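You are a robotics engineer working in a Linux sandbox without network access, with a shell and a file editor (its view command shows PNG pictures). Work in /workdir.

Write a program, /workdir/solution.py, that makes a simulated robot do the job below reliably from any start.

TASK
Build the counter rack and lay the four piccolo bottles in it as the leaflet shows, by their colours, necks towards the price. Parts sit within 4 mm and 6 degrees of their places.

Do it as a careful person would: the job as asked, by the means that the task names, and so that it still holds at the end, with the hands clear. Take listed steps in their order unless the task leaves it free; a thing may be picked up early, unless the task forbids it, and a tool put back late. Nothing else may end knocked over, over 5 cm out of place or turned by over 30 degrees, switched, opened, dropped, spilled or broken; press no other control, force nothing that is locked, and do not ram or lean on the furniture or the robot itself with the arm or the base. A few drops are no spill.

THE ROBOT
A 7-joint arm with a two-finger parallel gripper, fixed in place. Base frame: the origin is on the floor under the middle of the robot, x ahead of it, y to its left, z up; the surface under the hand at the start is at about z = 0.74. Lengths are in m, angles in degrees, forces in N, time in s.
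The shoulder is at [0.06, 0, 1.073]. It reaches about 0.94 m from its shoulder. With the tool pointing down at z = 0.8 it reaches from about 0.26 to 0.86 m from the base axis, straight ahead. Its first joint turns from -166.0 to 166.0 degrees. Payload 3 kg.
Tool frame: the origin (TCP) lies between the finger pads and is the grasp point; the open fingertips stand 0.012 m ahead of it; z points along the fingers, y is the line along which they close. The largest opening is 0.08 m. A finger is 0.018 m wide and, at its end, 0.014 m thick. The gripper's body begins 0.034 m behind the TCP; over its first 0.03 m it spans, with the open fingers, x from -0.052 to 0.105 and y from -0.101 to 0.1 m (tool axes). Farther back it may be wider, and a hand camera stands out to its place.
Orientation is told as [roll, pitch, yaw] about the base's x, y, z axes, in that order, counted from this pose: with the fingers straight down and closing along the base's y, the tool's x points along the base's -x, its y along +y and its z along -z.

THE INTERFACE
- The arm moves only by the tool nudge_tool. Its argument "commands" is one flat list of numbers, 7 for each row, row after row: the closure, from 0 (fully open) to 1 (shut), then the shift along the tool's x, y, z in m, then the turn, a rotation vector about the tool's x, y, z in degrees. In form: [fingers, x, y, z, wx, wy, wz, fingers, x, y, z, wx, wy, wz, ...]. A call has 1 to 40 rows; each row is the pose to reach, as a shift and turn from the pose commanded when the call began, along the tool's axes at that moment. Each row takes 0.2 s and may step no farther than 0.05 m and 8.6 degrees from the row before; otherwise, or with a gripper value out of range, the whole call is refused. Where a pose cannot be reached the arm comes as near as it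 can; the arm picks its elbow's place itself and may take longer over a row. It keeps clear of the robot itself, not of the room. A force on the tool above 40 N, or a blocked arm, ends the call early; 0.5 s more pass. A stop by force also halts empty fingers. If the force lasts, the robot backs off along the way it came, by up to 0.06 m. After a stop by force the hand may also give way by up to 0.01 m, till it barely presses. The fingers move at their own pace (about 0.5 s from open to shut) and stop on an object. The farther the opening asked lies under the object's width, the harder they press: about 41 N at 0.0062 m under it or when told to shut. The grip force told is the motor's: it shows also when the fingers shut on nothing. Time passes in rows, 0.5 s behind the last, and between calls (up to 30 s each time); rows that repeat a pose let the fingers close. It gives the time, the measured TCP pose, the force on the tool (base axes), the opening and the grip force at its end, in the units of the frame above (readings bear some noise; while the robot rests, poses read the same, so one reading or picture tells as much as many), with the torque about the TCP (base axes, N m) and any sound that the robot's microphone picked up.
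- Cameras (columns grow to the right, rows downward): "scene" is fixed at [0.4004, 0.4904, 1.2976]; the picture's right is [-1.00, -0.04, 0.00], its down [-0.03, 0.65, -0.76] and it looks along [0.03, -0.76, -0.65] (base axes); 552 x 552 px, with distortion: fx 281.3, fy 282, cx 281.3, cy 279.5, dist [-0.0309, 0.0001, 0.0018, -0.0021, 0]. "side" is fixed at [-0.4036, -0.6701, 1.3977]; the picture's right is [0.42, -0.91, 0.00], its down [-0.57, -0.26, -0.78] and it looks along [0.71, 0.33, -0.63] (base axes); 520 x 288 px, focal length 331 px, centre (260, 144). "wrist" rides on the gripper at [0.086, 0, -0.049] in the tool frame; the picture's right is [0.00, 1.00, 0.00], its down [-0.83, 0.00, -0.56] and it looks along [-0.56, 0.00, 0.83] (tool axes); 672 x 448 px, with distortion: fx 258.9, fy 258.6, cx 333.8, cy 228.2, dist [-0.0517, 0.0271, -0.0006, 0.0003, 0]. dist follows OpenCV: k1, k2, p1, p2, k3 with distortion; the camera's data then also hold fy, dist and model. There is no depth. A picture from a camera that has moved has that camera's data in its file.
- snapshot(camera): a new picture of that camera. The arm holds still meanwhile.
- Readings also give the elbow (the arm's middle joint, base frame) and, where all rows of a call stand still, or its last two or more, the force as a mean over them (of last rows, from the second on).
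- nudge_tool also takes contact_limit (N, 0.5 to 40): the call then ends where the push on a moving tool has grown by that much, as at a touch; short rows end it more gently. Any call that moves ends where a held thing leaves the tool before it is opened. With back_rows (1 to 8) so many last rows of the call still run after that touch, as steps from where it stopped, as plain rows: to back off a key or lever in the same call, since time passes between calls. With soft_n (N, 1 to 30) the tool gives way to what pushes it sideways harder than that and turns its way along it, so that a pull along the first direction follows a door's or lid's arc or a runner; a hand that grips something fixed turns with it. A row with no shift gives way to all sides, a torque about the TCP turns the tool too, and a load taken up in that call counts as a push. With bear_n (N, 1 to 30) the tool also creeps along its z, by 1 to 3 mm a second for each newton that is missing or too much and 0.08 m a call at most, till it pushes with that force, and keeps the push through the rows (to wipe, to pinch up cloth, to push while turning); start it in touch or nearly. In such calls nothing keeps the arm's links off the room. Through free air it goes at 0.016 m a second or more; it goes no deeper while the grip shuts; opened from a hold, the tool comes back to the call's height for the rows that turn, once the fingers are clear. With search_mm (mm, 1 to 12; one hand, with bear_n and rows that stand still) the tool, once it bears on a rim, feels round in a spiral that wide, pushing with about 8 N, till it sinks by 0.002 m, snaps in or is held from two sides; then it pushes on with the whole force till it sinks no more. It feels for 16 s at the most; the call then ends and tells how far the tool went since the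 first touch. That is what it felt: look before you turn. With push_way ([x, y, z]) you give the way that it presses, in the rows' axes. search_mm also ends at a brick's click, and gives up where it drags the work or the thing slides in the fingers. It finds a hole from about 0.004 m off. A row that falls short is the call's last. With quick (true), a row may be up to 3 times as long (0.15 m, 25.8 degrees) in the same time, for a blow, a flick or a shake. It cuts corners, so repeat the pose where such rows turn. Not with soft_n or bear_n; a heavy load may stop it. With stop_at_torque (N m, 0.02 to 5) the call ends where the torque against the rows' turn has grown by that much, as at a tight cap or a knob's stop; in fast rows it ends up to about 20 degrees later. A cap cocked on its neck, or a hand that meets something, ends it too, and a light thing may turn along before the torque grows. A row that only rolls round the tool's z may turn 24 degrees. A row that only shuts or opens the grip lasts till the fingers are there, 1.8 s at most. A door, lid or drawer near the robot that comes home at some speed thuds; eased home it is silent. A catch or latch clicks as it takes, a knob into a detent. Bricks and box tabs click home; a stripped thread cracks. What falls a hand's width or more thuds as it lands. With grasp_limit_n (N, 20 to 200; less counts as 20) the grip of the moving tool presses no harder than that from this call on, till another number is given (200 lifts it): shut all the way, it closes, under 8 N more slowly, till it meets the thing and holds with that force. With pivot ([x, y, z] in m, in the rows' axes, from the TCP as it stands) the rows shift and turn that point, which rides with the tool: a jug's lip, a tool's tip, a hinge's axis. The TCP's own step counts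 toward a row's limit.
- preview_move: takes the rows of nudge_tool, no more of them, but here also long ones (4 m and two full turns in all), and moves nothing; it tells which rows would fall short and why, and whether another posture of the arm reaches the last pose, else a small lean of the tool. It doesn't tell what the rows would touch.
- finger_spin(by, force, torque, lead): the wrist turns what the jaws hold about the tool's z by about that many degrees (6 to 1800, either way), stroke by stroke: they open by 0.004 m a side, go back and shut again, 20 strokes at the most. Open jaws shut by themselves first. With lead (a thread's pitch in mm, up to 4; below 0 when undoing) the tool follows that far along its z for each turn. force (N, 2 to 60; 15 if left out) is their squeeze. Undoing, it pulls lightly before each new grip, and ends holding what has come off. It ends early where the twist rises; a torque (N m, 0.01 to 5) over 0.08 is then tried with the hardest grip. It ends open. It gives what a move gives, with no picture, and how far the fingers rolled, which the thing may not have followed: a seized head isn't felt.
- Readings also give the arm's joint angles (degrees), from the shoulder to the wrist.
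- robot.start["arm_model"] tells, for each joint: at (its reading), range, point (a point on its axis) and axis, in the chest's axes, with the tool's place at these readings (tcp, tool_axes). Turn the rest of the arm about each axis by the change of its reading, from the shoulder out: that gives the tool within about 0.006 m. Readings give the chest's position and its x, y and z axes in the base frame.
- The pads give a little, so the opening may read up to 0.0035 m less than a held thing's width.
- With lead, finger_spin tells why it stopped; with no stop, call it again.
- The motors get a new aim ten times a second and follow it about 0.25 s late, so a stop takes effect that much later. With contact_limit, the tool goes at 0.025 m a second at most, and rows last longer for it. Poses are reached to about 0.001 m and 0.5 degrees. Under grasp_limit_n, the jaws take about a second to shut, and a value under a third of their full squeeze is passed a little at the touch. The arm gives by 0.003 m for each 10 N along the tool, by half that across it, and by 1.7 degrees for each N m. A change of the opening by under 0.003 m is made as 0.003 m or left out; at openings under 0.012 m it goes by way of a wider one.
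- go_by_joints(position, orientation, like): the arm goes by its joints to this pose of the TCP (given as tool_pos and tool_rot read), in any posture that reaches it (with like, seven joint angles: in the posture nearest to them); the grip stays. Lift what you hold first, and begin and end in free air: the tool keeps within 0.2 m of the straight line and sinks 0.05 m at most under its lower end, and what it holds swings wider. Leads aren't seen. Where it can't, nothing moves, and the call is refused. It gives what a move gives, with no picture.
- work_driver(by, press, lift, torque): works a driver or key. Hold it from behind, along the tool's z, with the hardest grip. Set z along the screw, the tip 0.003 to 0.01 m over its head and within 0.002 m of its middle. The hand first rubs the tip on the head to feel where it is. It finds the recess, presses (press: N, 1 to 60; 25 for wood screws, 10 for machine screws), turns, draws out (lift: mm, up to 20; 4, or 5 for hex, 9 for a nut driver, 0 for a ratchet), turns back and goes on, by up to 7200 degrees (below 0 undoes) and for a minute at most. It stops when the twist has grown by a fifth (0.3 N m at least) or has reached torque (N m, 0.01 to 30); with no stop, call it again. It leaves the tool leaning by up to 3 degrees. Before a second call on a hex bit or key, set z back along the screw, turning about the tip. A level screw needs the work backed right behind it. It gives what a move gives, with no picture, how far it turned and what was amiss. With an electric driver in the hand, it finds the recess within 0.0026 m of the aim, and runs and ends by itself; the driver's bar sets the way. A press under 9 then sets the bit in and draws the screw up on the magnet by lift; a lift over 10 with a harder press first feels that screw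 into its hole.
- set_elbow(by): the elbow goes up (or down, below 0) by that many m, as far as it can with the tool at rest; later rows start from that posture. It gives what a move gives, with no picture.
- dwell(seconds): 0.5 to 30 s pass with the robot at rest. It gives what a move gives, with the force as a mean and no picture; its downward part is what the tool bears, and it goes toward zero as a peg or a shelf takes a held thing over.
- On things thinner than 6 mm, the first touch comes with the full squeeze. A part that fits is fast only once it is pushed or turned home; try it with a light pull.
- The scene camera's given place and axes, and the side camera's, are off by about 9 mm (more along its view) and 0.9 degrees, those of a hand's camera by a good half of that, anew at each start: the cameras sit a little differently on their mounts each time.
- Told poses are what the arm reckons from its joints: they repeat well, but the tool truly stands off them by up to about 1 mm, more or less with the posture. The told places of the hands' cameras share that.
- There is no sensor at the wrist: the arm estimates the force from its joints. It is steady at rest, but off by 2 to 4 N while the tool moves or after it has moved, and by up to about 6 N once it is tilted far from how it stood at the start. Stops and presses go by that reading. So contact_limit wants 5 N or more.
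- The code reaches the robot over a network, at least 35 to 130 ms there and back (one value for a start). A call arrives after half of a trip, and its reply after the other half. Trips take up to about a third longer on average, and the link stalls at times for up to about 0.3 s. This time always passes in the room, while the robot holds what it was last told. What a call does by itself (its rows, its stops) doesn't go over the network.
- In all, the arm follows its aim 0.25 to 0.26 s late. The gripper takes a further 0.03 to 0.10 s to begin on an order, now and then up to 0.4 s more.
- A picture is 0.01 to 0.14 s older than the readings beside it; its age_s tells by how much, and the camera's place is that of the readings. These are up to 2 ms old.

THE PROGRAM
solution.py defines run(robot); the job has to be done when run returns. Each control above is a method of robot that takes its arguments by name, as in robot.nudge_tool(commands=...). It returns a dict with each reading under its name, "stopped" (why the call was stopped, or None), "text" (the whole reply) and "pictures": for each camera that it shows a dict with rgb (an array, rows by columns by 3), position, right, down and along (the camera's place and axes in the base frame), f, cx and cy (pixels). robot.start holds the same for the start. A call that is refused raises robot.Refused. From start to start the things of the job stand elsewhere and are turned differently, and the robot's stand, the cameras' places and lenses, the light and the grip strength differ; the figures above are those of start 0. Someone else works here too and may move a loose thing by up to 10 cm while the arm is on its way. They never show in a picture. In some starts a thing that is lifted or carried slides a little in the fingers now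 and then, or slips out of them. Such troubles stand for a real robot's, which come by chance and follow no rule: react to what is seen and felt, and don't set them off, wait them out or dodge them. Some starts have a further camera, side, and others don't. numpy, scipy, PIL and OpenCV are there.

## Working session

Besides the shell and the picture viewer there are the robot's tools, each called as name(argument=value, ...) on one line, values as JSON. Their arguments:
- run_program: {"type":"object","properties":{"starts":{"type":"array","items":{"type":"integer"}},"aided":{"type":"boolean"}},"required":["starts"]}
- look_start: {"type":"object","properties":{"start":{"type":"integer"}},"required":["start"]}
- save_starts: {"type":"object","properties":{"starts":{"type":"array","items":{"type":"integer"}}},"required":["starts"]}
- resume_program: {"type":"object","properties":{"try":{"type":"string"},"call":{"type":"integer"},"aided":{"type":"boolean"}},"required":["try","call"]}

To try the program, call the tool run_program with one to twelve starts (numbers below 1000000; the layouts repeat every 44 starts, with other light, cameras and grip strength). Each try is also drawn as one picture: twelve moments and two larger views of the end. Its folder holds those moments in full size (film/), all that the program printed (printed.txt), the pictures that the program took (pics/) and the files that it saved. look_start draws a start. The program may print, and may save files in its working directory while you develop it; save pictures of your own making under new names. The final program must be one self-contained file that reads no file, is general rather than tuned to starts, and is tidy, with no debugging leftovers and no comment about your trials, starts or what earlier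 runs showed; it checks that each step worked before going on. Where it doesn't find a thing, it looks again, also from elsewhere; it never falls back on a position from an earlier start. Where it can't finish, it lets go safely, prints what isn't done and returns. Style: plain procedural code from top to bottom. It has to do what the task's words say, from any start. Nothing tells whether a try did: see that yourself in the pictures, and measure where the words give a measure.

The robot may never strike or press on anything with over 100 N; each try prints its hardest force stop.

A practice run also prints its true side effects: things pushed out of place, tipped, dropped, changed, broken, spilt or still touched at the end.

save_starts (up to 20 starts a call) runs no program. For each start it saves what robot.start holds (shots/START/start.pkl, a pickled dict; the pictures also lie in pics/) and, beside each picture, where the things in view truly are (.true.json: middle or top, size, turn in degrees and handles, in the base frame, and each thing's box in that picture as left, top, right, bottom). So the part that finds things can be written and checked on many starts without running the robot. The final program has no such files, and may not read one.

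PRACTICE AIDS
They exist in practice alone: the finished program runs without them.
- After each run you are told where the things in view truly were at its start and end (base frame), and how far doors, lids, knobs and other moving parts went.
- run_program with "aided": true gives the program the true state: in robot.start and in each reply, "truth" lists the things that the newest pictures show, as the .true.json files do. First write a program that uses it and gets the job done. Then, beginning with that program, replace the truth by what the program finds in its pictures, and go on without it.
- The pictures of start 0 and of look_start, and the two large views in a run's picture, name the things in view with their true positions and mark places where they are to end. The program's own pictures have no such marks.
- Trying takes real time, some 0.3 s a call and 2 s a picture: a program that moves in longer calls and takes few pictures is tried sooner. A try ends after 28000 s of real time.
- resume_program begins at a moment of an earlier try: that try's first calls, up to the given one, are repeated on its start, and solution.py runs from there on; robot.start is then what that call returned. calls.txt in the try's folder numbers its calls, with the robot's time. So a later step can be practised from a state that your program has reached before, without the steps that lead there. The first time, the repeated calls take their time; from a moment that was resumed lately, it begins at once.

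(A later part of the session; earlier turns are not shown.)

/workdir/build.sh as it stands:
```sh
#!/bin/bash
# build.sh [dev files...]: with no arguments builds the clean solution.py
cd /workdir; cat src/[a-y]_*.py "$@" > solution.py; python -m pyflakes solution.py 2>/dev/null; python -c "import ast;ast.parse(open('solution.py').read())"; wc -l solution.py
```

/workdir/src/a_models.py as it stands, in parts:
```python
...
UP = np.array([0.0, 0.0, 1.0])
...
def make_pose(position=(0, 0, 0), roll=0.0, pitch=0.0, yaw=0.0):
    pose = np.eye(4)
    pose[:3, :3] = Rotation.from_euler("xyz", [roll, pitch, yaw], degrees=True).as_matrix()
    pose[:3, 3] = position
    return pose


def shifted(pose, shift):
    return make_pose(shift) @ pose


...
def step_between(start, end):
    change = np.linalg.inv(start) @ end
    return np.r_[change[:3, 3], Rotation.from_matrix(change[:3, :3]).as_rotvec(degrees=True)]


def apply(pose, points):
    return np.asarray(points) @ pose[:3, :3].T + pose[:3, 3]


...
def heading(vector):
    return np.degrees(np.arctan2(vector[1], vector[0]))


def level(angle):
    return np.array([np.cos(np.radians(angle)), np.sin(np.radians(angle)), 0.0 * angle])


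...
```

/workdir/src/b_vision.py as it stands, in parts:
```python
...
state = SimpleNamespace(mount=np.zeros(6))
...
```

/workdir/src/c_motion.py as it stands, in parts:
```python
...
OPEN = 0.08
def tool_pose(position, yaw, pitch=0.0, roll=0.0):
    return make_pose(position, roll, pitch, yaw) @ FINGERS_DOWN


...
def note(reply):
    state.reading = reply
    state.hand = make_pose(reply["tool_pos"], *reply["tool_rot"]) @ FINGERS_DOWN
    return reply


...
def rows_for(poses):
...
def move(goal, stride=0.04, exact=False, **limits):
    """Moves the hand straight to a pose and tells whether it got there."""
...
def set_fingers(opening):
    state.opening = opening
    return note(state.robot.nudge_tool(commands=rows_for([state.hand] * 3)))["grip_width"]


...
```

```bash
cd /workdir; cat src/e_plan.py
```

```text
# ---------------------------------------------------------------- choosing a grasp

WIDTH = {"bottle": 0.052, "post": 0.02, "rail": 0.018}
OPENINGS = {"bottle": (0.061,), "post": (0.036, 0.028), "rail": (0.036, 0.027)}


def squared(part):
    """A part's pose; a round one is turned about its axis till its x is level."""
    if family(part.kind) == "rail":
        return part.pose
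    axis, pose = part.pose[:3, 2], part.pose.copy()
    across = unit(np.cross(UP if abs(axis[2]) < 0.98 else level(azimuth(pose[:3, 3])), axis))
    pose[:3, :2] = np.c_[across, np.cross(axis, across)]
    return pose


def grips(kind):
    """The ways to hold a part, as (cost, pose of the hand in the part's frame)."""
    if family(kind) == "rail":
        height = 0.017 if kind == "low rail" else 0.023
        return [(abs(along) * 40, tool_pose((along, 0, height), side, lean))
                for along in (0, -0.01, 0.01, -0.066, 0.066) for side in (0, 180) for lean in (0, -15, 15)]
    if kind == "post":
        ways = [(0.017 * np.sign(lean) * np.sign(-side), spin, side, lean) for spin in range(0, 360, 15)
                for side in (-90, 90) for lean in (-90, -80, -70, -55, -45, -40, -32, -24, 24, 32, 40, 45, 55, 70, 80, 90)]
    else:
        ways = [(along, spin, side, lean) for along in (-0.02, -0.035, -0.008) for spin in (0, -8, 8, -16, 16)
                for side in (-90, 90) for lean in (0, -8, 8)]
    return [(0 if kind == "post" else abs(along + 0.02) * 100,
             make_pose(UP * along, yaw=spin) @ make_pose(roll=90) @ make_pose(yaw=side) @ make_pose(pitch=lean))
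            for along, spin, side, lean in ways]


def likenesses(kind):
    """The turns that leave a part as it is, as (cost, turn); a bottle's label is best kept up."""
    if family(kind) == "rail":
        return [(0, make_pose(yaw=turn)) for turn in (0, 180)]
    if kind == "post":
        return [(0, make_pose(roll=flip, yaw=spin)) for flip in (0, 180) for spin in range(0, 360, 15)]
    return [(abs(spin) / 4, make_pose(yaw=spin)) for spin in (0, -8, 8, -16, 16)]


def effort(hand, opening, points, floor):
    """How awkward a pose of the hand is for the arm and among the points; infinite where it cannot be taken."""
    place, lean = hand[:3, 3], angle_between(hand[:3, 2], -UP)
    outwards = -hand[:3, 2] @ level(azimuth(place))
    if lean > 70 or outwards > 0.45 or stretch(hand) > 0.713 or apply(hand, hand_corners(opening))[:, 2].min() < floor:
        return np.inf
    room = clearance(hand, opening, points)
    twist = wrap(tool_angles(hand)[2] - azimuth(place) - 47) + 47
    cost = lean / 10 + abs(twist - 10) / 90 + max(abs(twist - 47) - 155, 0) / 10 + max(stretch(hand) - 0.695, 0) * 150
    return cost + max(0.008 - room, 0) * 400 if room > -0.001 else np.inf


def points_near(place, but=None):
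    points = points_of([thing for thing in [state.rack] + state.loose if thing is not but])
    points = np.r_[points, state.holders]
    return points[np.linalg.norm(points - place, axis=1) < 0.22][::3]


def seatings(number, in_hand, points=None):
    """The ways to seat a held part, cheapest first, as (cost, the part's pose in the plinth's frame)."""
    kind, slot = STEPS[number]
    points = points_near((state.rack.pose @ slot)[:3, 3]) if points is None else points
    options = []
    for cost, turn in likenesses(kind):
        hand = state.rack.pose @ slot @ turn @ np.linalg.inv(in_hand)
        options.append((cost + effort(hand, OPENINGS[family(kind)][0], points, TABLE + 0.03), slot @ turn))
    return sorted((option for option in options if option[0] < np.inf), key=lambda option: option[0])


def grasps(part):
    """The ways to take a part where it lies, cheapest first, as (cost, pose of the hand, opening)."""
    pose, points = squared(part), points_near(part.pose[:3, 3], part)
    floor = points_of([part])[:, 2].min() + 0.002
    options = []
    for cost, grip in grips(part.kind):
        hand = pose @ grip
        rise = max(floor + 0.0005 - apply(hand, hand_corners(0.03))[:, 2].min(), 0)
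        if hand[2, 2] < -0.5 and rise < 0.008:
            hand = shifted(hand, UP * rise)
            cost += 3 * sum(np.allclose(hand, other, atol=0.02) for other in state.failed)
            options += [(cost + rank + effort(hand, opening, points, floor), hand, opening)
                        for rank, opening in enumerate(OPENINGS[family(part.kind)])]
    return sorted((option for option in options if option[0] < np.inf), key=lambda option: option[0])


def plans(parts, numbers):
    """The ways to bring one of the parts to one of the places, cheapest first."""
    found = []
    for rank, number in enumerate(numbers):
        seated = SimpleNamespace(kind=STEPS[number][0], pose=state.rack.pose @ STEPS[number][1])
        for part in parts:
            if any(overlaps(seated, other, 0.02) for other in state.loose if other is not part):
                continue
            points, known = points_near(seated.pose[:3, 3], part), {}
            for cost, hand, opening in grasps(part)[:80]:
                in_hand = np.linalg.inv(hand) @ squared(part)
                key = tuple(np.round(in_hand[:3, 2:], 2).flat)
                if key not in known:
                    known[key] = seatings(number, in_hand, points)
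                if known[key]:
                    cost += known[key][0][0] + 2 * rank + 10 * np.linalg.norm(part.pose[:3, 3] - seated.pose[:3, 3])
                    found.append(SimpleNamespace(cost=cost, part=part, number=number, in_hand=in_hand, opening=opening))
    return sorted(found, key=lambda plan: plan.cost)


def fingertip_places(rail):
    """The ways to set the shut fingers on the edge of a fallen rail that is to tip over, cheapest first."""
    own, points = points_of([rail]), points_near(rail.pose[:3, 3], rail)
    across, options = unit(np.cross(UP, rail.pose[:3, 0])), []
    for way in across, -across:
        if way @ rail.pose[:3, 2] > 0.3:
            continue
        for along in 0, -0.04, 0.04, -0.066, 0.066:
            section = own[abs(MODELS[rail.kind].points[:, 0] - along) < 0.006]
            edge = section[np.argmax(section @ (way + UP))]
            edge += rail.pose[:3, 0] * (along - (edge - rail.pose[:3, 3]) @ rail.pose[:3, 0])
            height = edge[2] - own[:, 2].min()
            for side in 0, 180:
                hand = tool_pose(edge + 0.005 * way + 0.012 * UP, heading(way) + side)
                cost = effort(hand, 0, points, TABLE) + effort(shifted(hand, (way - UP / 2) * height), 0, points, TABLE)
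                options.append(SimpleNamespace(cost=cost + 20 * abs(along), part=rail, way=way, height=height,
                                               in_hand=np.linalg.inv(hand) @ rail.pose))
    return sorted((option for option in options if option.cost < np.inf), key=lambda option: option.cost)
```

```bash
cd /workdir; cat src/f_work.py
```

```text
# ---------------------------------------------------------------- taking and seating parts

def backed(hand, distance):
    return hand @ make_pose(-UP * distance)


def holding():
    if state.held and state.reading["grip_width"] < 0.005:
        state.held = None
    return state.held is not None


def measure_hold(view):
    """Updates where the held part sits in the hand, and tells whether the picture bears that out."""
    kind, pose = state.held.kind, view.hand @ state.held.pose
    doubt = (0.003, 0.0015, 0.003, 0.7, 2.5, 0.7)
    sagged = [shifted(pose, -UP * sag) for sag in np.arange(0, 0.035 if kind == "post" else 0.01, 0.006)]
    found = best_fit([view], kind, sagged, doubt, axes=view.hand)
    if merit(found) < -0.2:
        swung = [stepped(view.hand, (along, 0, sag, 0, turn, 0)) @ state.held.pose
                 for along in (0, -0.012, 0.012) for sag in (0, 0.012) for turn in (0, -10, 10, -20, 20, -32, 32)]
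        found = max(found, best_fit([view], kind, swung, doubt, axes=view.hand), key=merit)
    if merit(found) > -0.28:
        state.held.pose = np.linalg.inv(view.hand) @ found.pose
    return merit(found) > -0.28


def approach(plan):
    """Brings the hand before a part, following it by eye; returns the grasp, or None if the part is not there."""
    part = plan.part
    for _ in range(4):
        before = backed(squared(part) @ np.linalg.inv(plan.in_hand), 0.075)
        if is_at(before, 0.03, 15):
            arrived = move(before, contact_limit=14)
        else:
            arrived = travel(before, lowest=1.05, contact_limit=14) if part.stray else travel(before)
        if not arrived:
            state.failed.append(backed(before, -0.075))
            return None
        view = look()
        found = locate(view, part)
        twin = {"low rail": "tall rail", "tall rail": "low rail"}.get(part.kind)
        if merit(found) < -0.12 - 0.1 * part.stray or twin and fit([view], twin, found.pose, FINE, screens_for(part)).support > found.support:
            state.refuted.append(part)
            forget(part)
            return None
        settled = agrees(part.kind, part.pose, found.pose, 0.008, 4)
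        if merit(found) > -0.12:
            part.pose = found.pose
        if settled:
            return squared(part) @ np.linalg.inv(plan.in_hand)
    return None


def pick(plan):
    """Takes a part and lifts it clear; tells whether it is in the hand."""
    part, grasp = plan.part, approach(plan)
    if grasp is None:
        return False
    set_fingers(plan.opening)
    if not part.stray:
        move(backed(grasp, 0.04), exact=True)
    move(grasp, stride=0.005, contact_limit=12)
    there = is_at(grasp, 0.009, 2.5)
    if there:
        found = best_fit([look()], part.kind, [part.pose], FINE, screens_for(part))
        there = (part.stray or merit(found) > -0.28) and agrees(part.kind, part.pose, found.pose, 0.006, 6)
    if not there or abs(set_fingers(0) - WIDTH[family(part.kind)]) > 0.004:
        state.failed.append(grasp)
        let_go(plan.opening)
        return False
    forget(part)
    state.held = SimpleNamespace(kind=part.kind, pose=np.linalg.inv(state.hand) @ squared(part), home=squared(part))
    move(shifted(state.hand, UP * 0.035), stride=0.01)
    if holding():
        measure_hold(look())
    return holding()


def let_go(opening):
    set_fingers(opening)
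    state.held = None
    move(backed(state.hand, 0.075), stride=0.02)
    set_fingers(OPEN)


def line_up(number):
    """Brings the held part just over its place; returns the pose of the hand that will seat it, or None."""
    kind, slot = STEPS[number]
    high = max(points_of([state.rack])[:, 2].max() - apply(state.rack.pose @ slot, MODELS[kind].points)[:, 2].min(), 0.03) + 0.015
    rack, options, gap = state.rack.pose, seatings(number, state.held.pose), high
    for _ in range(10):
        if not options:
            return None
        above = shifted(rack @ options[0][1] @ np.linalg.inv(state.held.pose), UP * gap)
        arrived = travel(above) if gap == high else move(above, exact=True, stride=0.02)
        if not holding():
            return None
        if not arrived:
            options = options[1:] + options[:1]
            continue
        view = look()
        measure_hold(view)
        rack = locate_rack(view)
        if rack is None:
            if not find_rack_again() or not holding():
                return None
            rack, options, gap = state.rack.pose, seatings(number, state.held.pose), high
            continue
        seat = rack @ options[0][1] @ np.linalg.inv(state.held.pose)
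        if gap < high and is_at(shifted(seat, UP * gap), 0.003, 1.5):
            move(shifted(seat, UP * 0.017), exact=True)
            return seat
        gap = 0.022 if is_at(shifted(seat, UP * gap), 0.012, 6) else gap
    return None


def lower_into(seat):
    """Lowers the held part; if it catches, pushes lightly, then feels for the holes.  Tells whether it went down."""
    move(shifted(seat, -UP * 0.002), stride=0.003, contact_limit=10)
    for search in {}, {"search_mm": 3}:
        if holding() and state.hand[2, 3] - seat[2, 3] > 0.004 and family(state.held.kind) != "bottle":
            way = [float(value) for value in -state.hand[2, :3]]
            note(state.robot.nudge_tool(commands=rows_for([state.hand] * 10), bear_n=12, push_way=way, **search))
    return state.hand[2, 3] - seat[2, 3] < 0.004


def put_back():
    """Sets the held part down where it was taken from, or else on the spot."""
    home = state.held.home @ np.linalg.inv(state.held.pose)
    opening = OPENINGS[family(state.held.kind)][0]
    if travel(shifted(home, UP * 0.03), exact=True) and holding():
        lower_into(home)
    let_go(opening)


def place(number):
    """Seats the held part, and tells whether it then sits as it should."""
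    for _ in range(4):
        seat = line_up(number)
        if seat is None:
            break
        if lower_into(seat) and holding():
            let_go(OPENINGS[family(state.held.kind)][0])
            return check_place(number, [look()])
        if not holding():
            break
        move(shifted(state.hand, UP * 0.03), stride=0.01)
    if holding():
        put_back()
    return False


def roll_over(rail):
    """Tips a fallen rail a quarter turn towards its base: a fingertip presses on its upper edge and draws it over."""
    options = fingertip_places(rail)
    if not options:
        return
    plan = options[0]
    touch = approach(plan)
    if touch is None:
        return
    set_fingers(0)
    move(shifted(touch, UP * 0.012), exact=True)
    if not move(shifted(touch, -UP * 0.006), stride=0.002, contact_limit=6) and is_at(touch, 0.005, 2):
        arc = [shifted(state.hand, plan.way * np.sin(angle) * plan.height + UP * ((np.cos(angle) - 1) * plan.height - 0.0015))
               for angle in np.radians(np.arange(0, 66, 5))]
        note(state.robot.nudge_tool(commands=rows_for(arc)))
    forget(rail)


def run(robot):
    state.robot, state.opening, state.mount = robot, OPEN, np.zeros(6)
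    state.rack, state.held, state.placed, state.loose, state.refuted, state.failed = None, None, {}, [], [], []
    state.holders = np.zeros((0, 3))
    note(robot.start)
    state.lens = np.linalg.inv(state.hand) @ told_pose(robot.start["pictures"]["wrist"])
    update_rack_model()
    move(shifted(state.hand, UP * max(1.08 - state.hand[2, 3], 0)))

    bearings = sorted((45, 0, -45), key=lambda bearing: abs(bearing - azimuth(state.hand[:3, 3]))) + [-22, 22, 70, -70]
    if not any(find_rack(bearings) and calibrate_on_rack() for _ in range(3)):
        print("Not done: the plinth was not found.")
        return
    survey()
    state.holders = np.concatenate([state.holders] + [HOLDER + [*part.pose[:2, 3], TABLE] for part in state.loose if part.kind == "post"])

    setbacks = 0
    while setbacks < 14 and (next_steps() or inspect_rack() and next_steps()):
        numbers = next_steps()
        parts = [part for part in state.loose if part.kind == STEPS[numbers[0]][0]]
        options = plans(parts, numbers)
        if options and pick(options[0]) and place(options[0].number):
            continue
        setbacks += 1
        if parts and not options and family(parts[0].kind) == "rail" and parts[0].pose[2, 2] < 0.8:
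            roll_over(parts[0])
        spot = state.hand[:3, 3]
        move(shifted(state.hand, UP * max(0.95 - spot[2], 0)))
        set_fingers(OPEN)
        if np.linalg.norm((spot - state.rack.pose[:3, 3])[:2]) < 0.22:
            inspect_rack()
        if next_steps():
            survey(spot)

    move(shifted(state.hand, UP * max(1.05 - state.hand[2, 3], 0)))
    for number, (kind, _) in enumerate(STEPS):
        if number not in state.placed:
            print(f"Not done: step {number + 1}, a {kind}.")
```

```bash
cd /workdir; cat tmp/devhook.py tmp/drop.py tmp/cfg.py; echo ----; cat tmp/sm.sh tmp/dg.sh tmp/ctx.sh tmp/show.py tmp/sub.py; echo ---; cat tmp/h.py tmp/t13.py tmp/t14.py; ls runs
```

```text
import pickle as _pickle, time as _time
_log=open('log.txt','w',buffering=1); _dev=SimpleNamespace(seen=[],n=0,truth=None,calls=0,depth=0)
np.set_printoptions(suppress=True,linewidth=250,precision=2)
def log(*a): print(' '*_dev.depth,*a,file=_log)
def _ps(p): return f"({' '.join(f'{x*1000:.1f}' for x in p[:3,3])} | {' '.join(f'{x:.1f}' for x in Rotation.from_matrix(p[:3,:3]).as_euler('xyz',degrees=True))})"
def _s(x):
    if isinstance(x,np.ndarray): return _ps(x) if x.shape==(4,4) else str(x)
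    if isinstance(x,SimpleNamespace):
        if hasattr(x,'light'): return 'view'
        if hasattr(x,'number'): return f'plan {x.cost:.1f} #{x.number} o{x.opening} {_s(x.part)} inhand{_ps(x.in_hand)}'
        return f"{x.kind}{_ps(x.pose)}"+(f' m{merit(x):+.2f}/{x.extent:.0f}' +'s'*getattr(x,'stray',0) if hasattr(x,'support') else '')
    if isinstance(x,(list,tuple)): return '['+', '.join(_s(y) for y in x[:3])+(f' ..{len(x)}]' if len(x)>3 else ']')
    return str(x)
class _Spy:
    def __init__(s,r): s.r=r; s.start=r.start; s.Refused=r.Refused
    def __getattr__(s,name):
        def call(**kw):
            _dev.calls+=1
            r=getattr(s.r,name)(**kw)
            if r.get('truth'): _dev.truth=r['truth']
            if name=='snapshot' and r.get('truth'): _watch(r['truth'])
            if name=='snapshot':
                _dev.n+=1
                d={'pictures':r['pictures'],'truth':r.get('truth'),'lens':state.lens,'mount':state.mount,'last':{k:v for k,v in state.reading.items() if k not in('pictures','arm_model')},
                   'state':{k:getattr(state,k,None) for k in('rack','held','placed','loose','refuted','failed')}}
                _pickle.dump(d,open(f'{_dev.n:03d}.pkl','wb')); log(f'[{_dev.calls}] pic',_dev.n)
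            elif name=='preview_move': log(f'[{_dev.calls}] preview',r['text'])
            else:
                extra=[l for l in r['text'].split('\n') if l.split(':')[0] not in r and not l.startswith('stops so')]
                log(f'[{_dev.calls}] t',r['t'],len(kw.get('commands',[]))//7,{k:v for k,v in kw.items() if k!='commands'} or '',r['tool_pos'],r['tool_rot'],'F',r['wrist_force'],'w',r['grip_width'],'q',[round(q) for q in r['joint angles']],('STOP '+r['stopped']) if r['stopped'] else '',extra or '')
            return r
        return call
def _trace(name,enter=True,after=None):
    f=globals().get(name)
    if f is None: return
    def g(*a,**k):
        if enter: log('>',name,*[_s(x) for x in a])
        _dev.depth+=1; t=_time.process_time()
        try: r=f(*a,**k)
        finally: _dev.depth-=1
        log('<',name,_s(r),f'cpu{_time.process_time()-t:.1f}' if enter else '',after(a,r) if after else '')
        return r
    globals()[name]=g
def _hold(a,r): return _ps(state.held.pose)
for _n in ('find_rack','pick','place','put_back','lower_into','roll_over','inspect_rack','check_place'): _trace(_n)
_trace('calibrate_on_rack',after=lambda a,r:(state.mount*[1e3,1e3,1e3,1,1,1],_ps(state.rack.pose)))
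_trace('survey',after=lambda a,r:''.join('\n      '+_s(x) for x in state.loose))
for _n in ('best_fit','plans','line_up'): _trace(_n,False)
_trace('measure_hold',False,_hold)
_run=run
def run(robot):
    _dev.seen+=robot.start.get('truth') or []
    try: _run(_Spy(robot))
    finally:
        for n,(k,p) in sorted(state.placed.items()): log('placed',n,k,_ps(p))
        print('placed',len(state.placed),'pics',_dev.n,'cpu',round(_time.process_time()),_verdict())
def _verdict():
    T=_dev.truth or []; P=[t for t in T if 'plinth' in t['name']]
    if not P: return ''
    R=np.linalg.inv(make_pose(np.array(P[0]['centre'])-[0,0,.027],yaw=P[0]['yaw'])); out=[]
    for k,p in STEPS:
        c=p[:3,3]+UP*{'low rail':.013,'tall rail':.019}.get(k,0)
        out.append(min([np.linalg.norm(apply(R,t['centre'])-c) for t in T if family(k) in t['name']]+[.099]))
    return 'err '+' '.join(f'{e*1000:.0f}' for e in out)
def _watch(T):
    for t in T:
        if not any(k in t['name'] for k in('rack','cradle','piccolo','parts board','leaflet')): continue
        same=[o for o in _dev.seen if o['name']==t['name']]
        d=min([np.linalg.norm(np.subtract(o['centre'],t['centre'])) for o in same]+[9])
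        if d>.003 and np.linalg.norm(state.hand[:3,3]-t['centre'])>(.045 if state.held else 0): log('TRUTH',t['name'],t['centre'],t['yaw'],t['tilt'],f'{d*1000:.0f}')
        if d>.003: _dev.seen.append(t)


_rng=np.random.default_rng(SEED); _dropped=set(); _pick=pick
def pick(plan):
    ok=_pick(plan)
    if ok and plan.number in DROP and plan.number not in _dropped:
        _dropped.add(plan.number); fam=family(state.held.kind)
        to=(state.rack.pose[:3,3]-state.hand[:3,3])*[1,1,0]
        up=_rng.uniform(*UPS); share=_rng.uniform(*SHARE)
        move(shifted(state.hand,UP*up))
        if share>0.15: travel(shifted(state.hand,to*share))
        else: move(shifted(state.hand,to*share+np.r_[_rng.normal(size=2)*.006,0]))
        if fam=="rail": move(shifted(state.hand,UP*.04)); move(state.hand@make_pose(roll=_rng.choice([-1,1])*_rng.uniform(*ROLL)))
        log('DROP',plan.number,round(up,3),round(share,2))
        set_fingers(OPEN); set_fingers(0); state.held=None
        return False
    return ok

SEED=int(time.time()*1000)%100000 if (time:=__import__('time')) else 0
DROP={2,5,6,7}; UPS=(.0,.03); SHARE=(0,.06); ROLL=(40,60)
----
#!/bin/bash
# short digest of the logs
for d in "$@"; do echo "== $d $(cat $d/printed.txt | tr '\n' ' ' | cut -c1-200)"; grep -v '^ *\[' $d/log.txt | grep -E '> survey|> find_rack|< (pick|place|lower_into|measure_hold|calibrate_on_rack|find_rack|roll_over|inspect_rack) False|line_up None|put_back|roll_over|plans \[\]' | cut -c1-90 | uniq -c | head -${N:-14}; echo "picks $(grep -c '> pick' $d/log.txt) search $(grep -c search_mm $d/log.txt)"; done
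#!/bin/bash
# digest of a run with mishaps
for d in "$@"; do echo "== $d"; grep -E 'DROP|left the tool|> pick.*[0-9]s inhand|< (pick|place|lower_into|measure_hold) False|line_up None|roll_over|^      [a-z].*[0-9]s$|TRUTH.* (8[0-9]|9[0-9]|1[0-7][0-9]|[2-7][0-9]) [0-9]+$|plans \[\]|passed its limit|blocked|put_back|search_mm|find_rack' $d/log.txt | grep -v 'TRUTH piccolo.* 90 [0-9]*$' | sed -E 's/ q \[[^]]*\]//; s/ cpu[0-9.]+//; s/\] t .*STOP stopped in row [0-9]+:/]/; s/\] t .*search_mm.*/] search/' | cut -c1-125 | uniq | head -${N:-40}; done
#!/bin/bash
# ctx.sh run pattern before after [nth]
n=$(grep -n -m${5:-1} -- "$2" $1/log.txt | tail -1 | cut -d: -f1); sed -n "$((n-$3)),$((n+$4))p" $1/log.txt | sed 's/ q \[[^]]*\]//' | cut -c1-${W:-170}; echo
import sys,cv2,numpy as np,pickle,glob
out=sys.argv[1]; nc=int(sys.argv[2]); sc=float(sys.argv[3]); ims=[]
for a in sys.argv[4:]:
    f=glob.glob(a+'*.pkl')[0]; im=pickle.load(open(f,'rb'))['pictures']['wrist']['rgb'][:,:,::-1]
    im=cv2.resize(im,None,fx=sc,fy=sc,interpolation=cv2.INTER_AREA if sc<1 else cv2.INTER_CUBIC); cv2.putText(im,f[5:-4],(3,14),0,.45,(0,255,255),1); ims.append(im)
while len(ims)%nc: ims.append(ims[0]*0)
cv2.imwrite(out,np.vstack([np.hstack(ims[i:i+nc]) for i in range(0,len(ims),nc)]))
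def sub(f,a,b):
    f='/workdir/'+f; s=open(f).read(); assert s.count(a)==1,(f,a,s.count(a)); open(f,'w').write(s.replace(a,b))
def subf(f,name,new):
    """replace a whole top-level function"""
    import re
    f='/workdir/'+f; s=open(f).read()
    m=re.search(r'^def '+name+r'\(.*?(?=^\S|\Z)',s[0:],re.S|re.M) 
    i=s.index('def '+name+'(') if s.startswith('def '+name+'(') else s.index('\ndef '+name+'(')+1
    m=re.search(r'\n\n\n(?=\S)',s[i:]); j=i+m.start()+1 if m else len(s)
    open(f,'w').write(s[:i]+new.strip('\n')+'\n'+s[j:])
---
import sys,glob,pickle,time,types,os
import numpy as np,cv2
S=types.ModuleType('S')
exec(compile(''.join(open(f).read() for f in sorted(glob.glob('/workdir/src/[a-y]_*.py'))),'S','exec'),S.__dict__)
globals().update({k:v for k,v in S.__dict__.items() if not k.startswith('__')})
def hand_from(pic):
    A=np.array([pic['right'],pic['down'],pic['along']]).T; B=np.array([[0,1,0],[-.8269,0,-.5623],[-.5623,0,.8269]]).T
    H=np.eye(4); H[:3,:3]=Rotation.from_matrix(A@B.T).as_matrix(); H[:3,3]=pic['position']-H[:3,:3]@[.0849,0.0006,-.0492]; return H
def ld(f):
    r=pickle.load(open(glob.glob(f+'*.pkl' if not f.endswith('.pkl') else f)[0],'rb')); pic=r['pictures']['wrist']; L=r.get('last')
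    H=make_pose(L['tool_pos'],*L['tool_rot'])@FINGERS_DOWN if L else hand_from(pic)
    state.lens=r['lens'] if 'lens' in r else np.linalg.inv(H)@told_pose(pic); v=make_view(pic,H,L['grip_width'] if L else .08); v.rgb=pic['rgb']; v.name=f
    v.truth=[t for t in (r.get('truth') or (L or {}).get('truth') or []) if any(k in t['name'] for k in('rack','cradle','piccolo'))]
    return v
def true_things(v):
    out=[]; b=iter(['green','pink','pink','green'])
    for t in v.truth:
        c=np.array(t['centre']); n=t['name']
        if 'plinth' in n: k,p='rack',make_pose(c-[0,0,.027],yaw=t['yaw'])
        elif 'post' in n: k,p='post',make_pose(c)
        elif 'rail' in n: k=n.replace('cradle ',''); p=make_pose(c-[0,0,t['size'][2]/2],yaw=t['yaw'])
        else: k,p=next(b)+' bottle',make_pose(c,pitch=90,yaw=t['yaw']-90)
        out.append(SimpleNamespace(kind=k,pose=p,tilt=t['tilt']))
    return out
def draw(v,things,sc=2,screens=(),im=None):
    if im is None: im=cv2.resize(v.rgb[:,:,::-1],None,fx=sc,fy=sc,interpolation=cv2.INTER_CUBIC)
    for t in things:
        p,n,w=outline(v,t.kind,t.pose,list(screens)+faces_of([o for o in things if o is not t]))
        for q in project(v,apply(t.pose,p)): cv2.circle(im,tuple(int(x) for x in np.rint(((q+.5)*sc-.5)*8)),5,(255,255,0),-1,cv2.LINE_AA,3)
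    return im
np.set_printoptions(suppress=True,linewidth=200,precision=3)
from h import *
from h import S
def load(f):
    d=pickle.load(open(f,'rb')); v=ld(f); state.mount=d['mount']
    for k,x in d['state'].items(): setattr(state,k,x)
    update_rack_model(); return v
def tru(v,near):
    t=min(v.truth,key=lambda t:np.linalg.norm(np.subtract(t['centre'],near))); return t
def desc(f):
    a=f.pose[:3,2]; return f"{(f.pose[:3,3]*1000).round(1)} tilt {np.degrees(np.arcsin(abs(a[2]))):.1f} head {heading(a)%180:.0f} m{merit(f):+.2f}/{f.extent:.0f}"
def along_sight(view,pose):
    z=unit(pose[:3,3]-camera(view)[:3,3]); x=unit(np.cross(z,UP+[.01,0,0])); A=np.eye(4); A[:3,:3]=np.c_[x,np.cross(z,x),z]; return A
if __name__=='__main__':
  for r,ns,pose,near in(('013_start55',range(58,66),make_pose((.6627,.2364,.7562),90,0,79),57),('013_start56',range(52,60),make_pose((.6306,.3971,.7545),90,0,147),51),('013_start56',range(52,60),make_pose((.7228,.2617,.7568),90,0,144),None),('013_start57',range(56,66),make_pose((.5747,.2639,.7804),90,0,43),55),('013_start57',range(56,66),make_pose((.5628,.4174,.7558),90,0,35),None)):
    vs=[load(f'runs/{r}/{n:03d}.pkl') for n in ns]; P=SimpleNamespace(kind='post',pose=pose)
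    vs=[v for v in vs if v.hand[2,3]>1.05 and in_plain_view(v,P)]
    print(r,len(vs),tru(vs[0],pose[:3,3]))
    f=fit(vs[:1],'post',pose,ROUGH); print('  one',desc(f))
    for k in(2,3,4):
        t=time.time(); g=fit(vs[:k],'post',f.pose,(.0015,.0015,.012,12,12,2),axes=along_sight(vs[0],f.pose)); print('  ',k,desc(g),round(time.time()-t,2))
    if near:
        v=load(f'runs/{r}/{near:03d}.pkl'); print('   near',desc(locate(v,g)))
from t13 import *
def triangulate(found,views):
    sight=unit(found.pose[:3,3]-camera(views[0])[:3,3])
    length=found.pose[:3,0 if family(found.kind)=='rail' else 2]
    hinge=unit(np.cross(sight,length))
    starts=[]
    for depth in(0,-.012,.012,-.025,.025):
        for tilt in(0,-10,10,-20,20):
            p=shifted(found.pose,sight*depth); p[:3,:3]=Rotation.from_rotvec(hinge*tilt,degrees=True).as_matrix()@p[:3,:3]; starts.append(p)
    g=best_fit(views[:2],found.kind,starts,(.004,.004,.005,4,4,4))
    return best_fit(views,found.kind,[g.pose],(.004,.004,.005,4,4,4))
for r,ns in(('013_start55',range(58,66)),('013_start56',range(52,60)),('013_start57',range(56,66))):
    vs=[load(f'runs/{r}/{n:03d}.pkl') for n in ns]; vs=[v for v in vs if v.hand[2,3]>1.05][:4]
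    T={tuple(t['centre']):t for v in vs for t in v.truth if 'post' in t['name'] and t['tilt']>20 and t['tilt']<160}
    print(r,[(t['centre'],t['tilt']) for t in T.values()])
    for v in vs[:3]:
        for tier in(1,2):
            for f in sorted(sightings(v,'post',RESTS['post'][tier],7),key=merit)[::-1]:
                if merit(f)<-.15: continue
                o=sorted([w for w in vs if w is not v and in_plain_view(w,f)],key=lambda w:-np.linalg.norm(w.told[:3,3]-v.told[:3,3]))
                if not o: print('  ',tier,desc(f),'alone'); continue
                t=time.time(); g=triangulate(f,[v]+o)
                print('  ',tier,desc(f),'->',len(o)+1,desc(g),'d',round(min(np.linalg.norm(g.pose[:3,3]-c) for c in T)*1000),round(time.time()-t,1))
002_start1
004_start2
005_start2
006_start2
007_start0
007_start1
007_start3
007_start4
007_start5
007_start6
007_start7
007_start8
008_start53
008_start54
008_start55
008_start56
008_start57
008_start58
009_start44
009_start47
009_start51
009_start66
009_start72
010_start44
010_start47
010_start51
011_start44
011_start47
011_start51
012_start45
012_start46
012_start48
012_start49
012_start53
012_start54
012_start6
012_start8
013_start55
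013_start56
013_start57
014_start58
014_start59
014_start60
```

```bash
cd /workdir; W=230 tmp/ctx.sh runs/014_start59 '> roll_over' 0 30 1; ls runs/014_start59 | head -5; nproc
```

```text
 > roll_over tall rail(517.0 91.0 761.2 | 89.0 0.0 -48.6) m+0.24/479s
  [339] t 504.7 8  [0.5212, 0.0944, 1.051] [0.0, -0.1, 41.5] F [-0.3, -0.8, 1.2] w 0.0796  
  [340] t 513.3 6 {'contact_limit': 14} [0.5205, 0.0947, 0.8567] [0.0, 0.0, 41.4] F [-0.8, 1.2, 0.9] w 0.0796  
  [341] pic 81
  < best_fit tall rail(517.3 91.4 762.0 | 89.7 0.0 -48.6) m+0.18/414  
  [342] t 515.1 3  [0.5204, 0.0947, 0.8567] [0.0, 0.0, 41.4] F [-0.8, 1.3, 0.9] w 0.0  
  [343] t 516.2 3  [0.5204, 0.095, 0.7947] [0.1, -0.7, 41.4] F [-1.4, 1.6, 1.3] w 0.0  
  [344] t 517.2 2  [0.5213, 0.0948, 0.7959] [0.0, -0.7, 41.4] F [-1.9, 1.1, 0.2] w 0.0  
  [345] t 518.2 2  [0.5215, 0.0946, 0.7948] [0.1, -0.7, 41.4] F [-1.3, 1.4, 0.6] w 0.0  
  [346] t 520.4 10 {'contact_limit': 6} [0.5213, 0.0946, 0.7835] [0.0, -0.7, 41.4] F [-1.2, 1.4, 1.8] w 0.0 STOP stopped in row 8: the force on the tool changed by as much as was asked; the commanded pose now lies on the row's lin
  [347] t 523.8 14  [0.5356, 0.1073, 0.7694] [0.1, -0.7, 41.4] F [-1.4, 0.6, 0.3] w 0.0  
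 < roll_over None cpu0.2 
 [348] t 525.6 6  [0.5353, 0.1074, 0.9494] [0.1, -0.7, 41.4] F [-1.2, 0.5, -0.4] w 0.0  
 [349] t 527.2 3  [0.5354, 0.1074, 0.9494] [0.1, -0.7, 41.4] F [-1.1, 0.5, -0.4] w 0.0799  
 > survey [0.54 0.11 0.77]
  [350] t 528.7 5  [0.5345, 0.1083, 1.083] [0.1, -0.7, 41.5] F [-1.0, 0.8, 0.2] w 0.0799  
  [351] t 530.5 6  [0.5779, 0.1168, 1.0838] [-0.4, 19.7, 10.8] F [-0.6, 1.4, 0.7] w 0.0799  
  TRUTH tall cradle rail [0.499, 0.074, 0.762] -49.0 90 6
  [352] pic 82
  [353] t 533.1 5  [0.5314, 0.2537, 1.0846] [0.1, 20.0, 25.4] F [-0.9, 0.5, 0.7] w 0.0799  
  [354] pic 83
  [355] t 536.5 9  [0.5895, -0.0256, 1.0825] [0.2, 20.1, -2.5] F [-2.0, 1.5, 1.3] w 0.0799  
  [356] pic 84
  < best_fit tall rail(673.7 190.7 737.4 | -3.1 -8.5 129.3) m-0.17/369  
  < best_fit tall rail(674.0 190.9 737.6 | -4.1 -7.7 128.9) m-0.18/544  
  < best_fit tall rail(828.2 137.3 754.4 | 0.0 -1.7 4.8) m-0.14/116  
  < best_fit tall rail(828.9 138.5 755.1 | -0.3 -2.6 5.3) m-0.22/253  
  < best_fit tall rail(512.7 86.8 762.6 | 87.2 0.4 -48.4) m+0.23/320  
  < best_fit tall rail(513.0 86.8 761.1 | 87.7 -0.0 -48.5) m+0.21/476  
  < best_fit tall rail(672.1 172.7 738.7 | 87.3 3.1 128.6) m-0.15/271  
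  < best_fit tall rail(671.2 171.3 742.7 | 83.1 1.2 129.9) m-0.13/414  

001.pkl
002.pkl
003.pkl
004.pkl
005.pkl
2
```

```bash
cd /workdir; sed -n '338,348p' runs/014_start59/calls.txt | cut -c1-150
cat > tmp/rolltest.py <<'EOF'


def run(robot):
    state.robot, state.opening = robot, OPEN
    note(robot.start)
    way = level(41.4)
    def tell(tag):
        T = robot.snapshot(camera="wrist").get("truth") or []
        for t in T:
            if "tall" in t["name"]:
                print(tag, "hand", np.round([(state.hand[:3, 3] - edge) @ way * 1000, (state.hand[2, 3] - 0.012 - edge[2]) * 1000], 1), "F", np.round([np.dot(state.reading["wrist_force"], way), state.reading["wrist_force"][2]], 1),
                      "rail", np.round([(np.array(t["centre"]) - edge) @ way * 1000, t["centre"][2] * 1000], 1), t["tilt"])
    edge = np.array([0.5173, 0.0914, 0.771])
    set_fingers(0)
    touch = tool_pose(edge + (0.009 - S_IN) * way + 0.012 * UP, 41.4)
    move(shifted(touch, UP * 0.012), exact=True)
    tell("above")
    move(shifted(touch, -UP * 0.006), stride=0.002, contact_limit=6)
    tell("touch")
    start = state.hand.copy()
    r, a0 = np.hypot(0.022, S_IN), np.arctan2(S_IN, 0.022)
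    for k in range(7):
        arc = [shifted(start, way * (r * np.sin(a - a0) + S_IN) + UP * (r * np.cos(a - a0) - 0.022 - PRESS)) for a in np.radians(np.arange(0, 10.1, 2.5) + 10 * k)]
        note(robot.nudge_tool(commands=rows_for(arc)))
        tell(10 * k + 10)
    move(shifted(state.hand, UP * 0.06))
    tell("end")
S_IN, PRESS = 0.004, 0.0015
EOF
./build.sh tmp/rolltest.py
```

```text
338 480.9 s snapshot
339 504.7 s nudge_tool
340 513.3 s nudge_tool
341 513.4 s snapshot
342 515.1 s nudge_tool
343 516.2 s nudge_tool
344 517.2 s nudge_tool
345 518.2 s nudge_tool
346 520.4 s nudge_tool
347 523.8 s nudge_tool
348 525.6 s nudge_tool
1166 solution.py
```

resume_program(try="014_start59", call=340, aided=true)

```text
start 59: the program ran to its end; ended at 533 s after 23 calls; force stops 0; side effects: none; picture: runs/015_start59/film.png
truly, at the start (base frame, m): rack plinth middle [0.374, 0.396, 0.767], turned 125.0 degrees; rack post middle [0.614, 0.265, 0.798], turned -50.0 degrees; rack post middle [0.653, 0.219, 0.798], turned -50.0 degrees; rack post middle [0.692, 0.173, 0.798], turned -50.0 degrees; rack post middle [0.731, 0.128, 0.798], turned -50.0 degrees; low cradle rail middle [0.604, 0.138, 0.762], turned -50.0 degrees; tall cradle rail middle [0.535, 0.08, 0.768], turned -50.0 degrees; piccolo bottle middle [0.11, 0.574, 0.775], turned 53.0 degrees; piccolo bottle middle [0.066, 0.514, 0.775], turned 53.0 degrees; piccolo bottle middle [0.154, 0.633, 0.775], turned 53.0 degrees; piccolo bottle middle [0.198, 0.693, 0.775], turned 53.0 degrees; parts board middle [0.133, 0.601, 0.747], turned -37.0 degrees
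truly, at the end (base frame, m): rack plinth middle [0.374, 0.396, 0.767], turned 125.0 degrees; rack post middle [0.362, 0.51, 0.807], turned -25.0 degrees; rack post middle [0.478, 0.347, 0.807], turned -6.0 degrees; rack post middle [0.27, 0.444, 0.807], turned 30.0 degrees; rack post middle [0.385, 0.281, 0.807], turned 3.0 degrees; low cradle rail middle [0.328, 0.363, 0.849], turned 125.0 degrees; tall cradle rail middle [0.495, 0.071, 0.762], turned -49.0 degrees; piccolo bottle middle [0.11, 0.574, 0.775], turned 53.0 degrees; piccolo bottle middle [0.066, 0.514, 0.775], turned 53.0 degrees; piccolo bottle middle [0.349, 0.427, 0.796], turned 125.0 degrees; piccolo bottle middle [0.395, 0.362, 0.796], turned 125.0 degrees; parts board middle [0.596, 0.132, 0.754], turned -50.0 degrees
above hand [ 5.2 11.6] F [-0.   0.3] rail [-19.6 762. ] 90
touch hand [4.7 0.4] F [-1.   0.9] rail [-19.6 762. ] 90
10 hand [8.4 0.4] F [-0.9  2.7] rail [-17.4 764. ] 82
20 hand [13.  0.] F [-0.6  4.1] rail [-13.2 768. ] 69
30 hand [17.5 -1.5] F [2.  6.6] rail [ -9. 770.] 57
40 hand [17.9 -6.3] F [ 0.2 -0.1] rail [-30.2 762. ] 90
50 hand [23.5 -6.1] F [-0.6 -0.7] rail [-30.2 762. ] 90
60 hand [25.3 -8.7] F [ 0.7 -0.5] rail [-30.2 762. ] 90
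70 hand [ 27.9 -11.7] F [0.  0.2] rail [-30.2 762. ] 90
end hand [28.1 48.4] F [-0.2  0. ] rail [-30.2 762. ] 90
```

```bash
cd /workdir; python - <<'EOF'
s=open('tmp/rolltest.py').read()
i=s.index("    r, a0 =")
s=s[:i]+'''    corner = start[:3, 3] - 0.012 * UP - 0.009 * way
    pivot = corner + S_IN * way - 0.022 * UP
    arc = []
    for angle in range(0, 65, 4):
        turn = Rotation.from_rotvec(np.cross(UP, way) * angle, degrees=True)
        lean = make_pose(pivot + turn.apply(corner - pivot) - PRESS * UP)
        lean[:3, :3] = Rotation.from_rotvec(np.cross(UP, way) * min(angle, 25), degrees=True).as_matrix()
        arc.append(lean @ shifted(start, -corner))
    note(robot.nudge_tool(commands=rows_for(arc)))
    tell("arc")
    move(shifted(state.hand, UP * 0.06))
    tell("end")
S_IN, PRESS = 0.015, 0.0015
'''
open('tmp/rolltest.py','w').write(s)
EOF
./build.sh tmp/rolltest.py
```

```text
1171 solution.py
```

resume_program(try="014_start59", call=340, aided=true)

```text
start 59: the program ran to its end; ended at 526 s after 11 calls; force stops 0; side effects: none; picture: runs/016_start59/film.png
truly, at the start (base frame, m): rack plinth middle [0.374, 0.396, 0.767], turned 125.0 degrees; rack post middle [0.614, 0.265, 0.798], turned -50.0 degrees; rack post middle [0.653, 0.219, 0.798], turned -50.0 degrees; rack post middle [0.692, 0.173, 0.798], turned -50.0 degrees; rack post middle [0.731, 0.128, 0.798], turned -50.0 degrees; low cradle rail middle [0.604, 0.138, 0.762], turned -50.0 degrees; tall cradle rail middle [0.535, 0.08, 0.768], turned -50.0 degrees; piccolo bottle middle [0.11, 0.574, 0.775], turned 53.0 degrees; piccolo bottle middle [0.066, 0.514, 0.775], turned 53.0 degrees; piccolo bottle middle [0.154, 0.633, 0.775],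 turned 53.0 degrees; piccolo bottle middle [0.198, 0.693, 0.775], turned 53.0 degrees; parts board middle [0.133, 0.601, 0.747], turned -37.0 degrees
truly, at the end (base frame, m): rack plinth middle [0.374, 0.396, 0.767], turned 125.0 degrees; rack post middle [0.362, 0.51, 0.807], turned -25.0 degrees; rack post middle [0.478, 0.347, 0.807], turned -6.0 degrees; rack post middle [0.27, 0.444, 0.807], turned 30.0 degrees; rack post middle [0.385, 0.281, 0.807], turned 3.0 degrees; low cradle rail middle [0.328, 0.363, 0.849], turned 125.0 degrees; tall cradle rail middle [0.504, 0.079, 0.762], turned -49.0 degrees; piccolo bottle middle [0.11, 0.574, 0.775], turned 53.0 degrees; piccolo bottle middle [0.066, 0.514, 0.775], turned 53.0 degrees; piccolo bottle middle [0.349, 0.427, 0.796], turned 125.0 degrees; piccolo bottle middle [0.395, 0.362, 0.796], turned 125.0 degrees; parts board middle [0.596, 0.132, 0.754], turned -50.0 degrees
above hand [-6.5 11.8] F [-0.3  0.9] rail [-19.6 762. ] 90
touch hand [-6.9  0.4] F [-1.   1.5] rail [-19.6 762. ] 90
arc hand [26.5 -5.3] F [-0.8  1.5] rail [-18.2 762. ] 90
end hand [26.  54.9] F [-0.1  0.2] rail [-18.2 762. ] 90
```

```bash
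cd /workdir; python - <<'EOF'
s=open('tmp/rolltest.py').read()
s=s.replace('''    note(robot.nudge_tool(commands=rows_for(arc)))
    tell("arc")
''','''    at = start
    for k in range(0, len(arc), 2):
        state.hand = at
        note(robot.nudge_tool(commands=rows_for(arc[k:k+2])))
        at = arc[k:k+2][-1]
        tell(("arc", 4*k+4, np.round(step_between(at, state.hand)*[1e3,1e3,1e3,1,1,1],1).tolist()))
''')
open('tmp/rolltest.py','w').write(s)
EOF
./build.sh tmp/rolltest.py
```

```text
1175 solution.py
```

resume_program(try="014_start59", call=340, aided=true)

```text
start 59: the program ran to its end; ended at 531 s after 27 calls; force stops 0; side effects: none; picture: runs/017_start59/film.png
truly, at the start (base frame, m): rack plinth middle [0.374, 0.396, 0.767], turned 125.0 degrees; rack post middle [0.614, 0.265, 0.798], turned -50.0 degrees; rack post middle [0.653, 0.219, 0.798], turned -50.0 degrees; rack post middle [0.692, 0.173, 0.798], turned -50.0 degrees; rack post middle [0.731, 0.128, 0.798], turned -50.0 degrees; low cradle rail middle [0.604, 0.138, 0.762], turned -50.0 degrees; tall cradle rail middle [0.535, 0.08, 0.768], turned -50.0 degrees; piccolo bottle middle [0.11, 0.574, 0.775], turned 53.0 degrees; piccolo bottle middle [0.066, 0.514, 0.775], turned 53.0 degrees; piccolo bottle middle [0.154, 0.633, 0.775], turned 53.0 degrees; piccolo bottle middle [0.198, 0.693, 0.775], turned 53.0 degrees; parts board middle [0.133, 0.601, 0.747], turned -37.0 degrees
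truly, at the end (base frame, m): rack plinth middle [0.374, 0.396, 0.767], turned 125.0 degrees; rack post middle [0.362, 0.51, 0.807], turned -25.0 degrees; rack post middle [0.478, 0.347, 0.807], turned -6.0 degrees; rack post middle [0.27, 0.444, 0.807], turned 30.0 degrees; rack post middle [0.385, 0.281, 0.807], turned 3.0 degrees; low cradle rail middle [0.328, 0.363, 0.849], turned 125.0 degrees; tall cradle rail middle [0.504, 0.079, 0.762], turned -49.0 degrees; piccolo bottle middle [0.11, 0.574, 0.775], turned 53.0 degrees; piccolo bottle middle [0.066, 0.514, 0.775], turned 53.0 degrees; piccolo bottle middle [0.349, 0.427, 0.796], turned 125.0 degrees; piccolo bottle middle [0.395, 0.362, 0.796], turned 125.0 degrees; parts board middle [0.596, 0.132, 0.754], turned -50.0 degrees
above hand [-6.5 11.8] F [-0.3  0.9] rail [-19.6 762. ] 90
touch hand [-6.9  0.4] F [-0.3  1. ] rail [-19.6 762. ] 90
('arc', 4, [-1.3, -0.1, -1.5, -0.1, 0.0, -0.1]) hand [-3.2  0.6] F [0.  4.5] rail [-17.4 763. ] 86
('arc', 12, [-1.4, -0.2, -1.6, -0.2, 0.2, -0.2]) hand [1.9 0.7] F [0.3 6.8] rail [-14.6 765. ] 78
('arc', 20, [-1.0, -0.1, -1.9, -0.0, 0.1, -0.2]) hand [6.7 0.3] F [-1.6  3.2] rail [-13.2 767. ] 70
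('arc', 28, [-1.0, 0.7, 0.7, -0.1, 0.2, -0.1]) hand [10.  -2.6] F [-0.5  5.1] rail [-18.2 762. ] 90
('arc', 36, [-0.7, 0.1, 0.1, -0.1, 0.1, -0.1]) hand [13.7 -1.8] F [-0.6  0.4] rail [-18.2 762. ] 90
('arc', 44, [-0.6, 0.1, 0.1, -0.1, 0.1, -0.1]) hand [17.3 -2.1] F [0.2 0.6] rail [-18.2 762. ] 90
('arc', 52, [-1.2, 0.4, 0.4, -0.1, 0.1, -0.1]) hand [21.3 -3.5] F [-0.1  0. ] rail [-18.2 762. ] 90
('arc', 60, [-1.1, 0.6, -0.1, -0.1, 0.1, -0.1]) hand [24.9 -4.4] F [-0.4  0.5] rail [-18.2 762. ] 90
('arc', 68, [-1.3, 0.1, -0.1, -0.1, 0.1, -0.1]) hand [26.7 -5.4] F [0.6 0.2] rail [-18.2 762. ] 90
end hand [26.2 55.1] F [0.7 0.5] rail [-18.2 762. ] 90
```

```bash
cd /workdir; python - <<'EOF'
s=open('tmp/rolltest.py').read()
i=s.index("    corner =")
s=s[:i]+'''    pressed = shifted(start, -PRESS * UP)
    arc = [pressed] * 3 + [shifted(pressed, way * STROKE)] * 3
    note(robot.nudge_tool(commands=rows_for(arc), quick=True))
    tell("arc")
    move(shifted(state.hand, UP * 0.06))
    tell("end")
S_IN, PRESS, STROKE = 0.005, 0.0015, 0.048
'''
open('tmp/rolltest.py','w').write(s)
EOF
./build.sh tmp/rolltest.py
```

```text
1165 solution.py
```

resume_program(try="014_start59", call=340, aided=true)

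```text
start 59: the program ran to its end; ended at 524 s after 11 calls; force stops 0; side effects: none; picture: runs/018_start59/film.png
truly, at the start (base frame, m): rack plinth middle [0.374, 0.396, 0.767], turned 125.0 degrees; rack post middle [0.614, 0.265, 0.798], turned -50.0 degrees; rack post middle [0.653, 0.219, 0.798], turned -50.0 degrees; rack post middle [0.692, 0.173, 0.798], turned -50.0 degrees; rack post middle [0.731, 0.128, 0.798], turned -50.0 degrees; low cradle rail middle [0.604, 0.138, 0.762], turned -50.0 degrees; tall cradle rail middle [0.535, 0.08, 0.768], turned -50.0 degrees; piccolo bottle middle [0.11, 0.574, 0.775], turned 53.0 degrees; piccolo bottle middle [0.066, 0.514, 0.775], turned 53.0 degrees; piccolo bottle middle [0.154, 0.633, 0.775], turned 53.0 degrees; piccolo bottle middle [0.198, 0.693, 0.775], turned 53.0 degrees; parts board middle [0.133, 0.601, 0.747], turned -37.0 degrees
truly, at the end (base frame, m): rack plinth middle [0.374, 0.396, 0.767], turned 125.0 degrees; rack post middle [0.362, 0.51, 0.807], turned -25.0 degrees; rack post middle [0.478, 0.347, 0.807], turned -6.0 degrees; rack post middle [0.27, 0.444, 0.807], turned 30.0 degrees; rack post middle [0.385, 0.281, 0.807], turned 3.0 degrees; low cradle rail middle [0.328, 0.363, 0.849], turned 125.0 degrees; tall cradle rail middle [0.504, 0.079, 0.762], turned -49.0 degrees; piccolo bottle middle [0.11, 0.574, 0.775], turned 53.0 degrees; piccolo bottle middle [0.066, 0.514, 0.775], turned 53.0 degrees; piccolo bottle middle [0.349, 0.427, 0.796], turned 125.0 degrees; piccolo bottle middle [0.395, 0.362, 0.796], turned 125.0 degrees; parts board middle [0.596, 0.132, 0.754], turned -50.0 degrees
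above hand [ 3.4 12.6] F [0.1 1.1] rail [-19.6 762. ] 90
touch hand [4.3 0.3] F [-0.5  1.4] rail [-19.6 762. ] 90
arc hand [52.2 -1.4] F [-0.6 -0.4] rail [-18.2 762. ] 90
end hand [52.3 58.6] F [-0.3 -1.3] rail [-18.2 762. ] 90
```

```bash
cd /workdir; cat > tmp/rolltest.py <<'EOF'


def run(robot):
    state.robot, state.opening = robot, OPEN
    note(robot.start)
    def rail():
        return [t for t in robot.snapshot(camera="wrist").get("truth") if "tall" in t["name"]][0]
    set_fingers(0)
    for mode, s_in, press, stroke, down in VARIANTS:
        t = rail()
        way = level(t["yaw"] + 90.4)
        edge = np.array(t["centre"]) + way * 0.0196 + UP * 0.009
        touch = tool_pose(edge + (0.009 - s_in) * way + 0.012 * UP, heading(way))
        move(shifted(touch, UP * 0.03)); move(shifted(touch, UP * 0.012), exact=True)
        move(shifted(touch, -UP * 0.006), stride=0.002, contact_limit=6)
        start = state.hand.copy()
        pressed = shifted(start, -press * UP)
        if mode == "flick":
            arc = [pressed] * 3 + [shifted(pressed, way * stroke - UP * down)] + [shifted(pressed, way * stroke + 0.05 * UP)] * 2
            note(robot.nudge_tool(commands=rows_for(arc), quick=True))
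        elif mode == "arc":
            r, a0 = np.hypot(0.022, s_in), np.arctan2(s_in, 0.022)
            arc = [shifted(start, way * (r * np.sin(a - a0) + s_in) * stroke + UP * (r * np.cos(a - a0) - 0.022 - press)) for a in np.radians(np.arange(0, 70, down))]
            note(robot.nudge_tool(commands=rows_for(arc)))
        move(shifted(state.hand, UP * 0.06))
        u = rail()
        print(mode, s_in, press, stroke, down, "->", u["tilt"], round((np.array(u["centre"]) - t["centre"]) @ way * 1000))
        if u["tilt"] < 20:
            break
VARIANTS = [("arc", 0.008, 0.0008, 1, 3), ("arc", 0.007, 0.001, 1, 20), ("arc", 0.007, 0.001, 0.7, 4), ("flick", 0.005, 0.003, 0.06, 0.0), ("flick", 0.005, 0.002, 0.06, 0.012), ("flick", 0.005, 0.003, 0.1, 0.0), ("flick", 0.005, 0.003, 0.1, 0.015)]
EOF
./build.sh tmp/rolltest.py
```

```text
1168 solution.py
```

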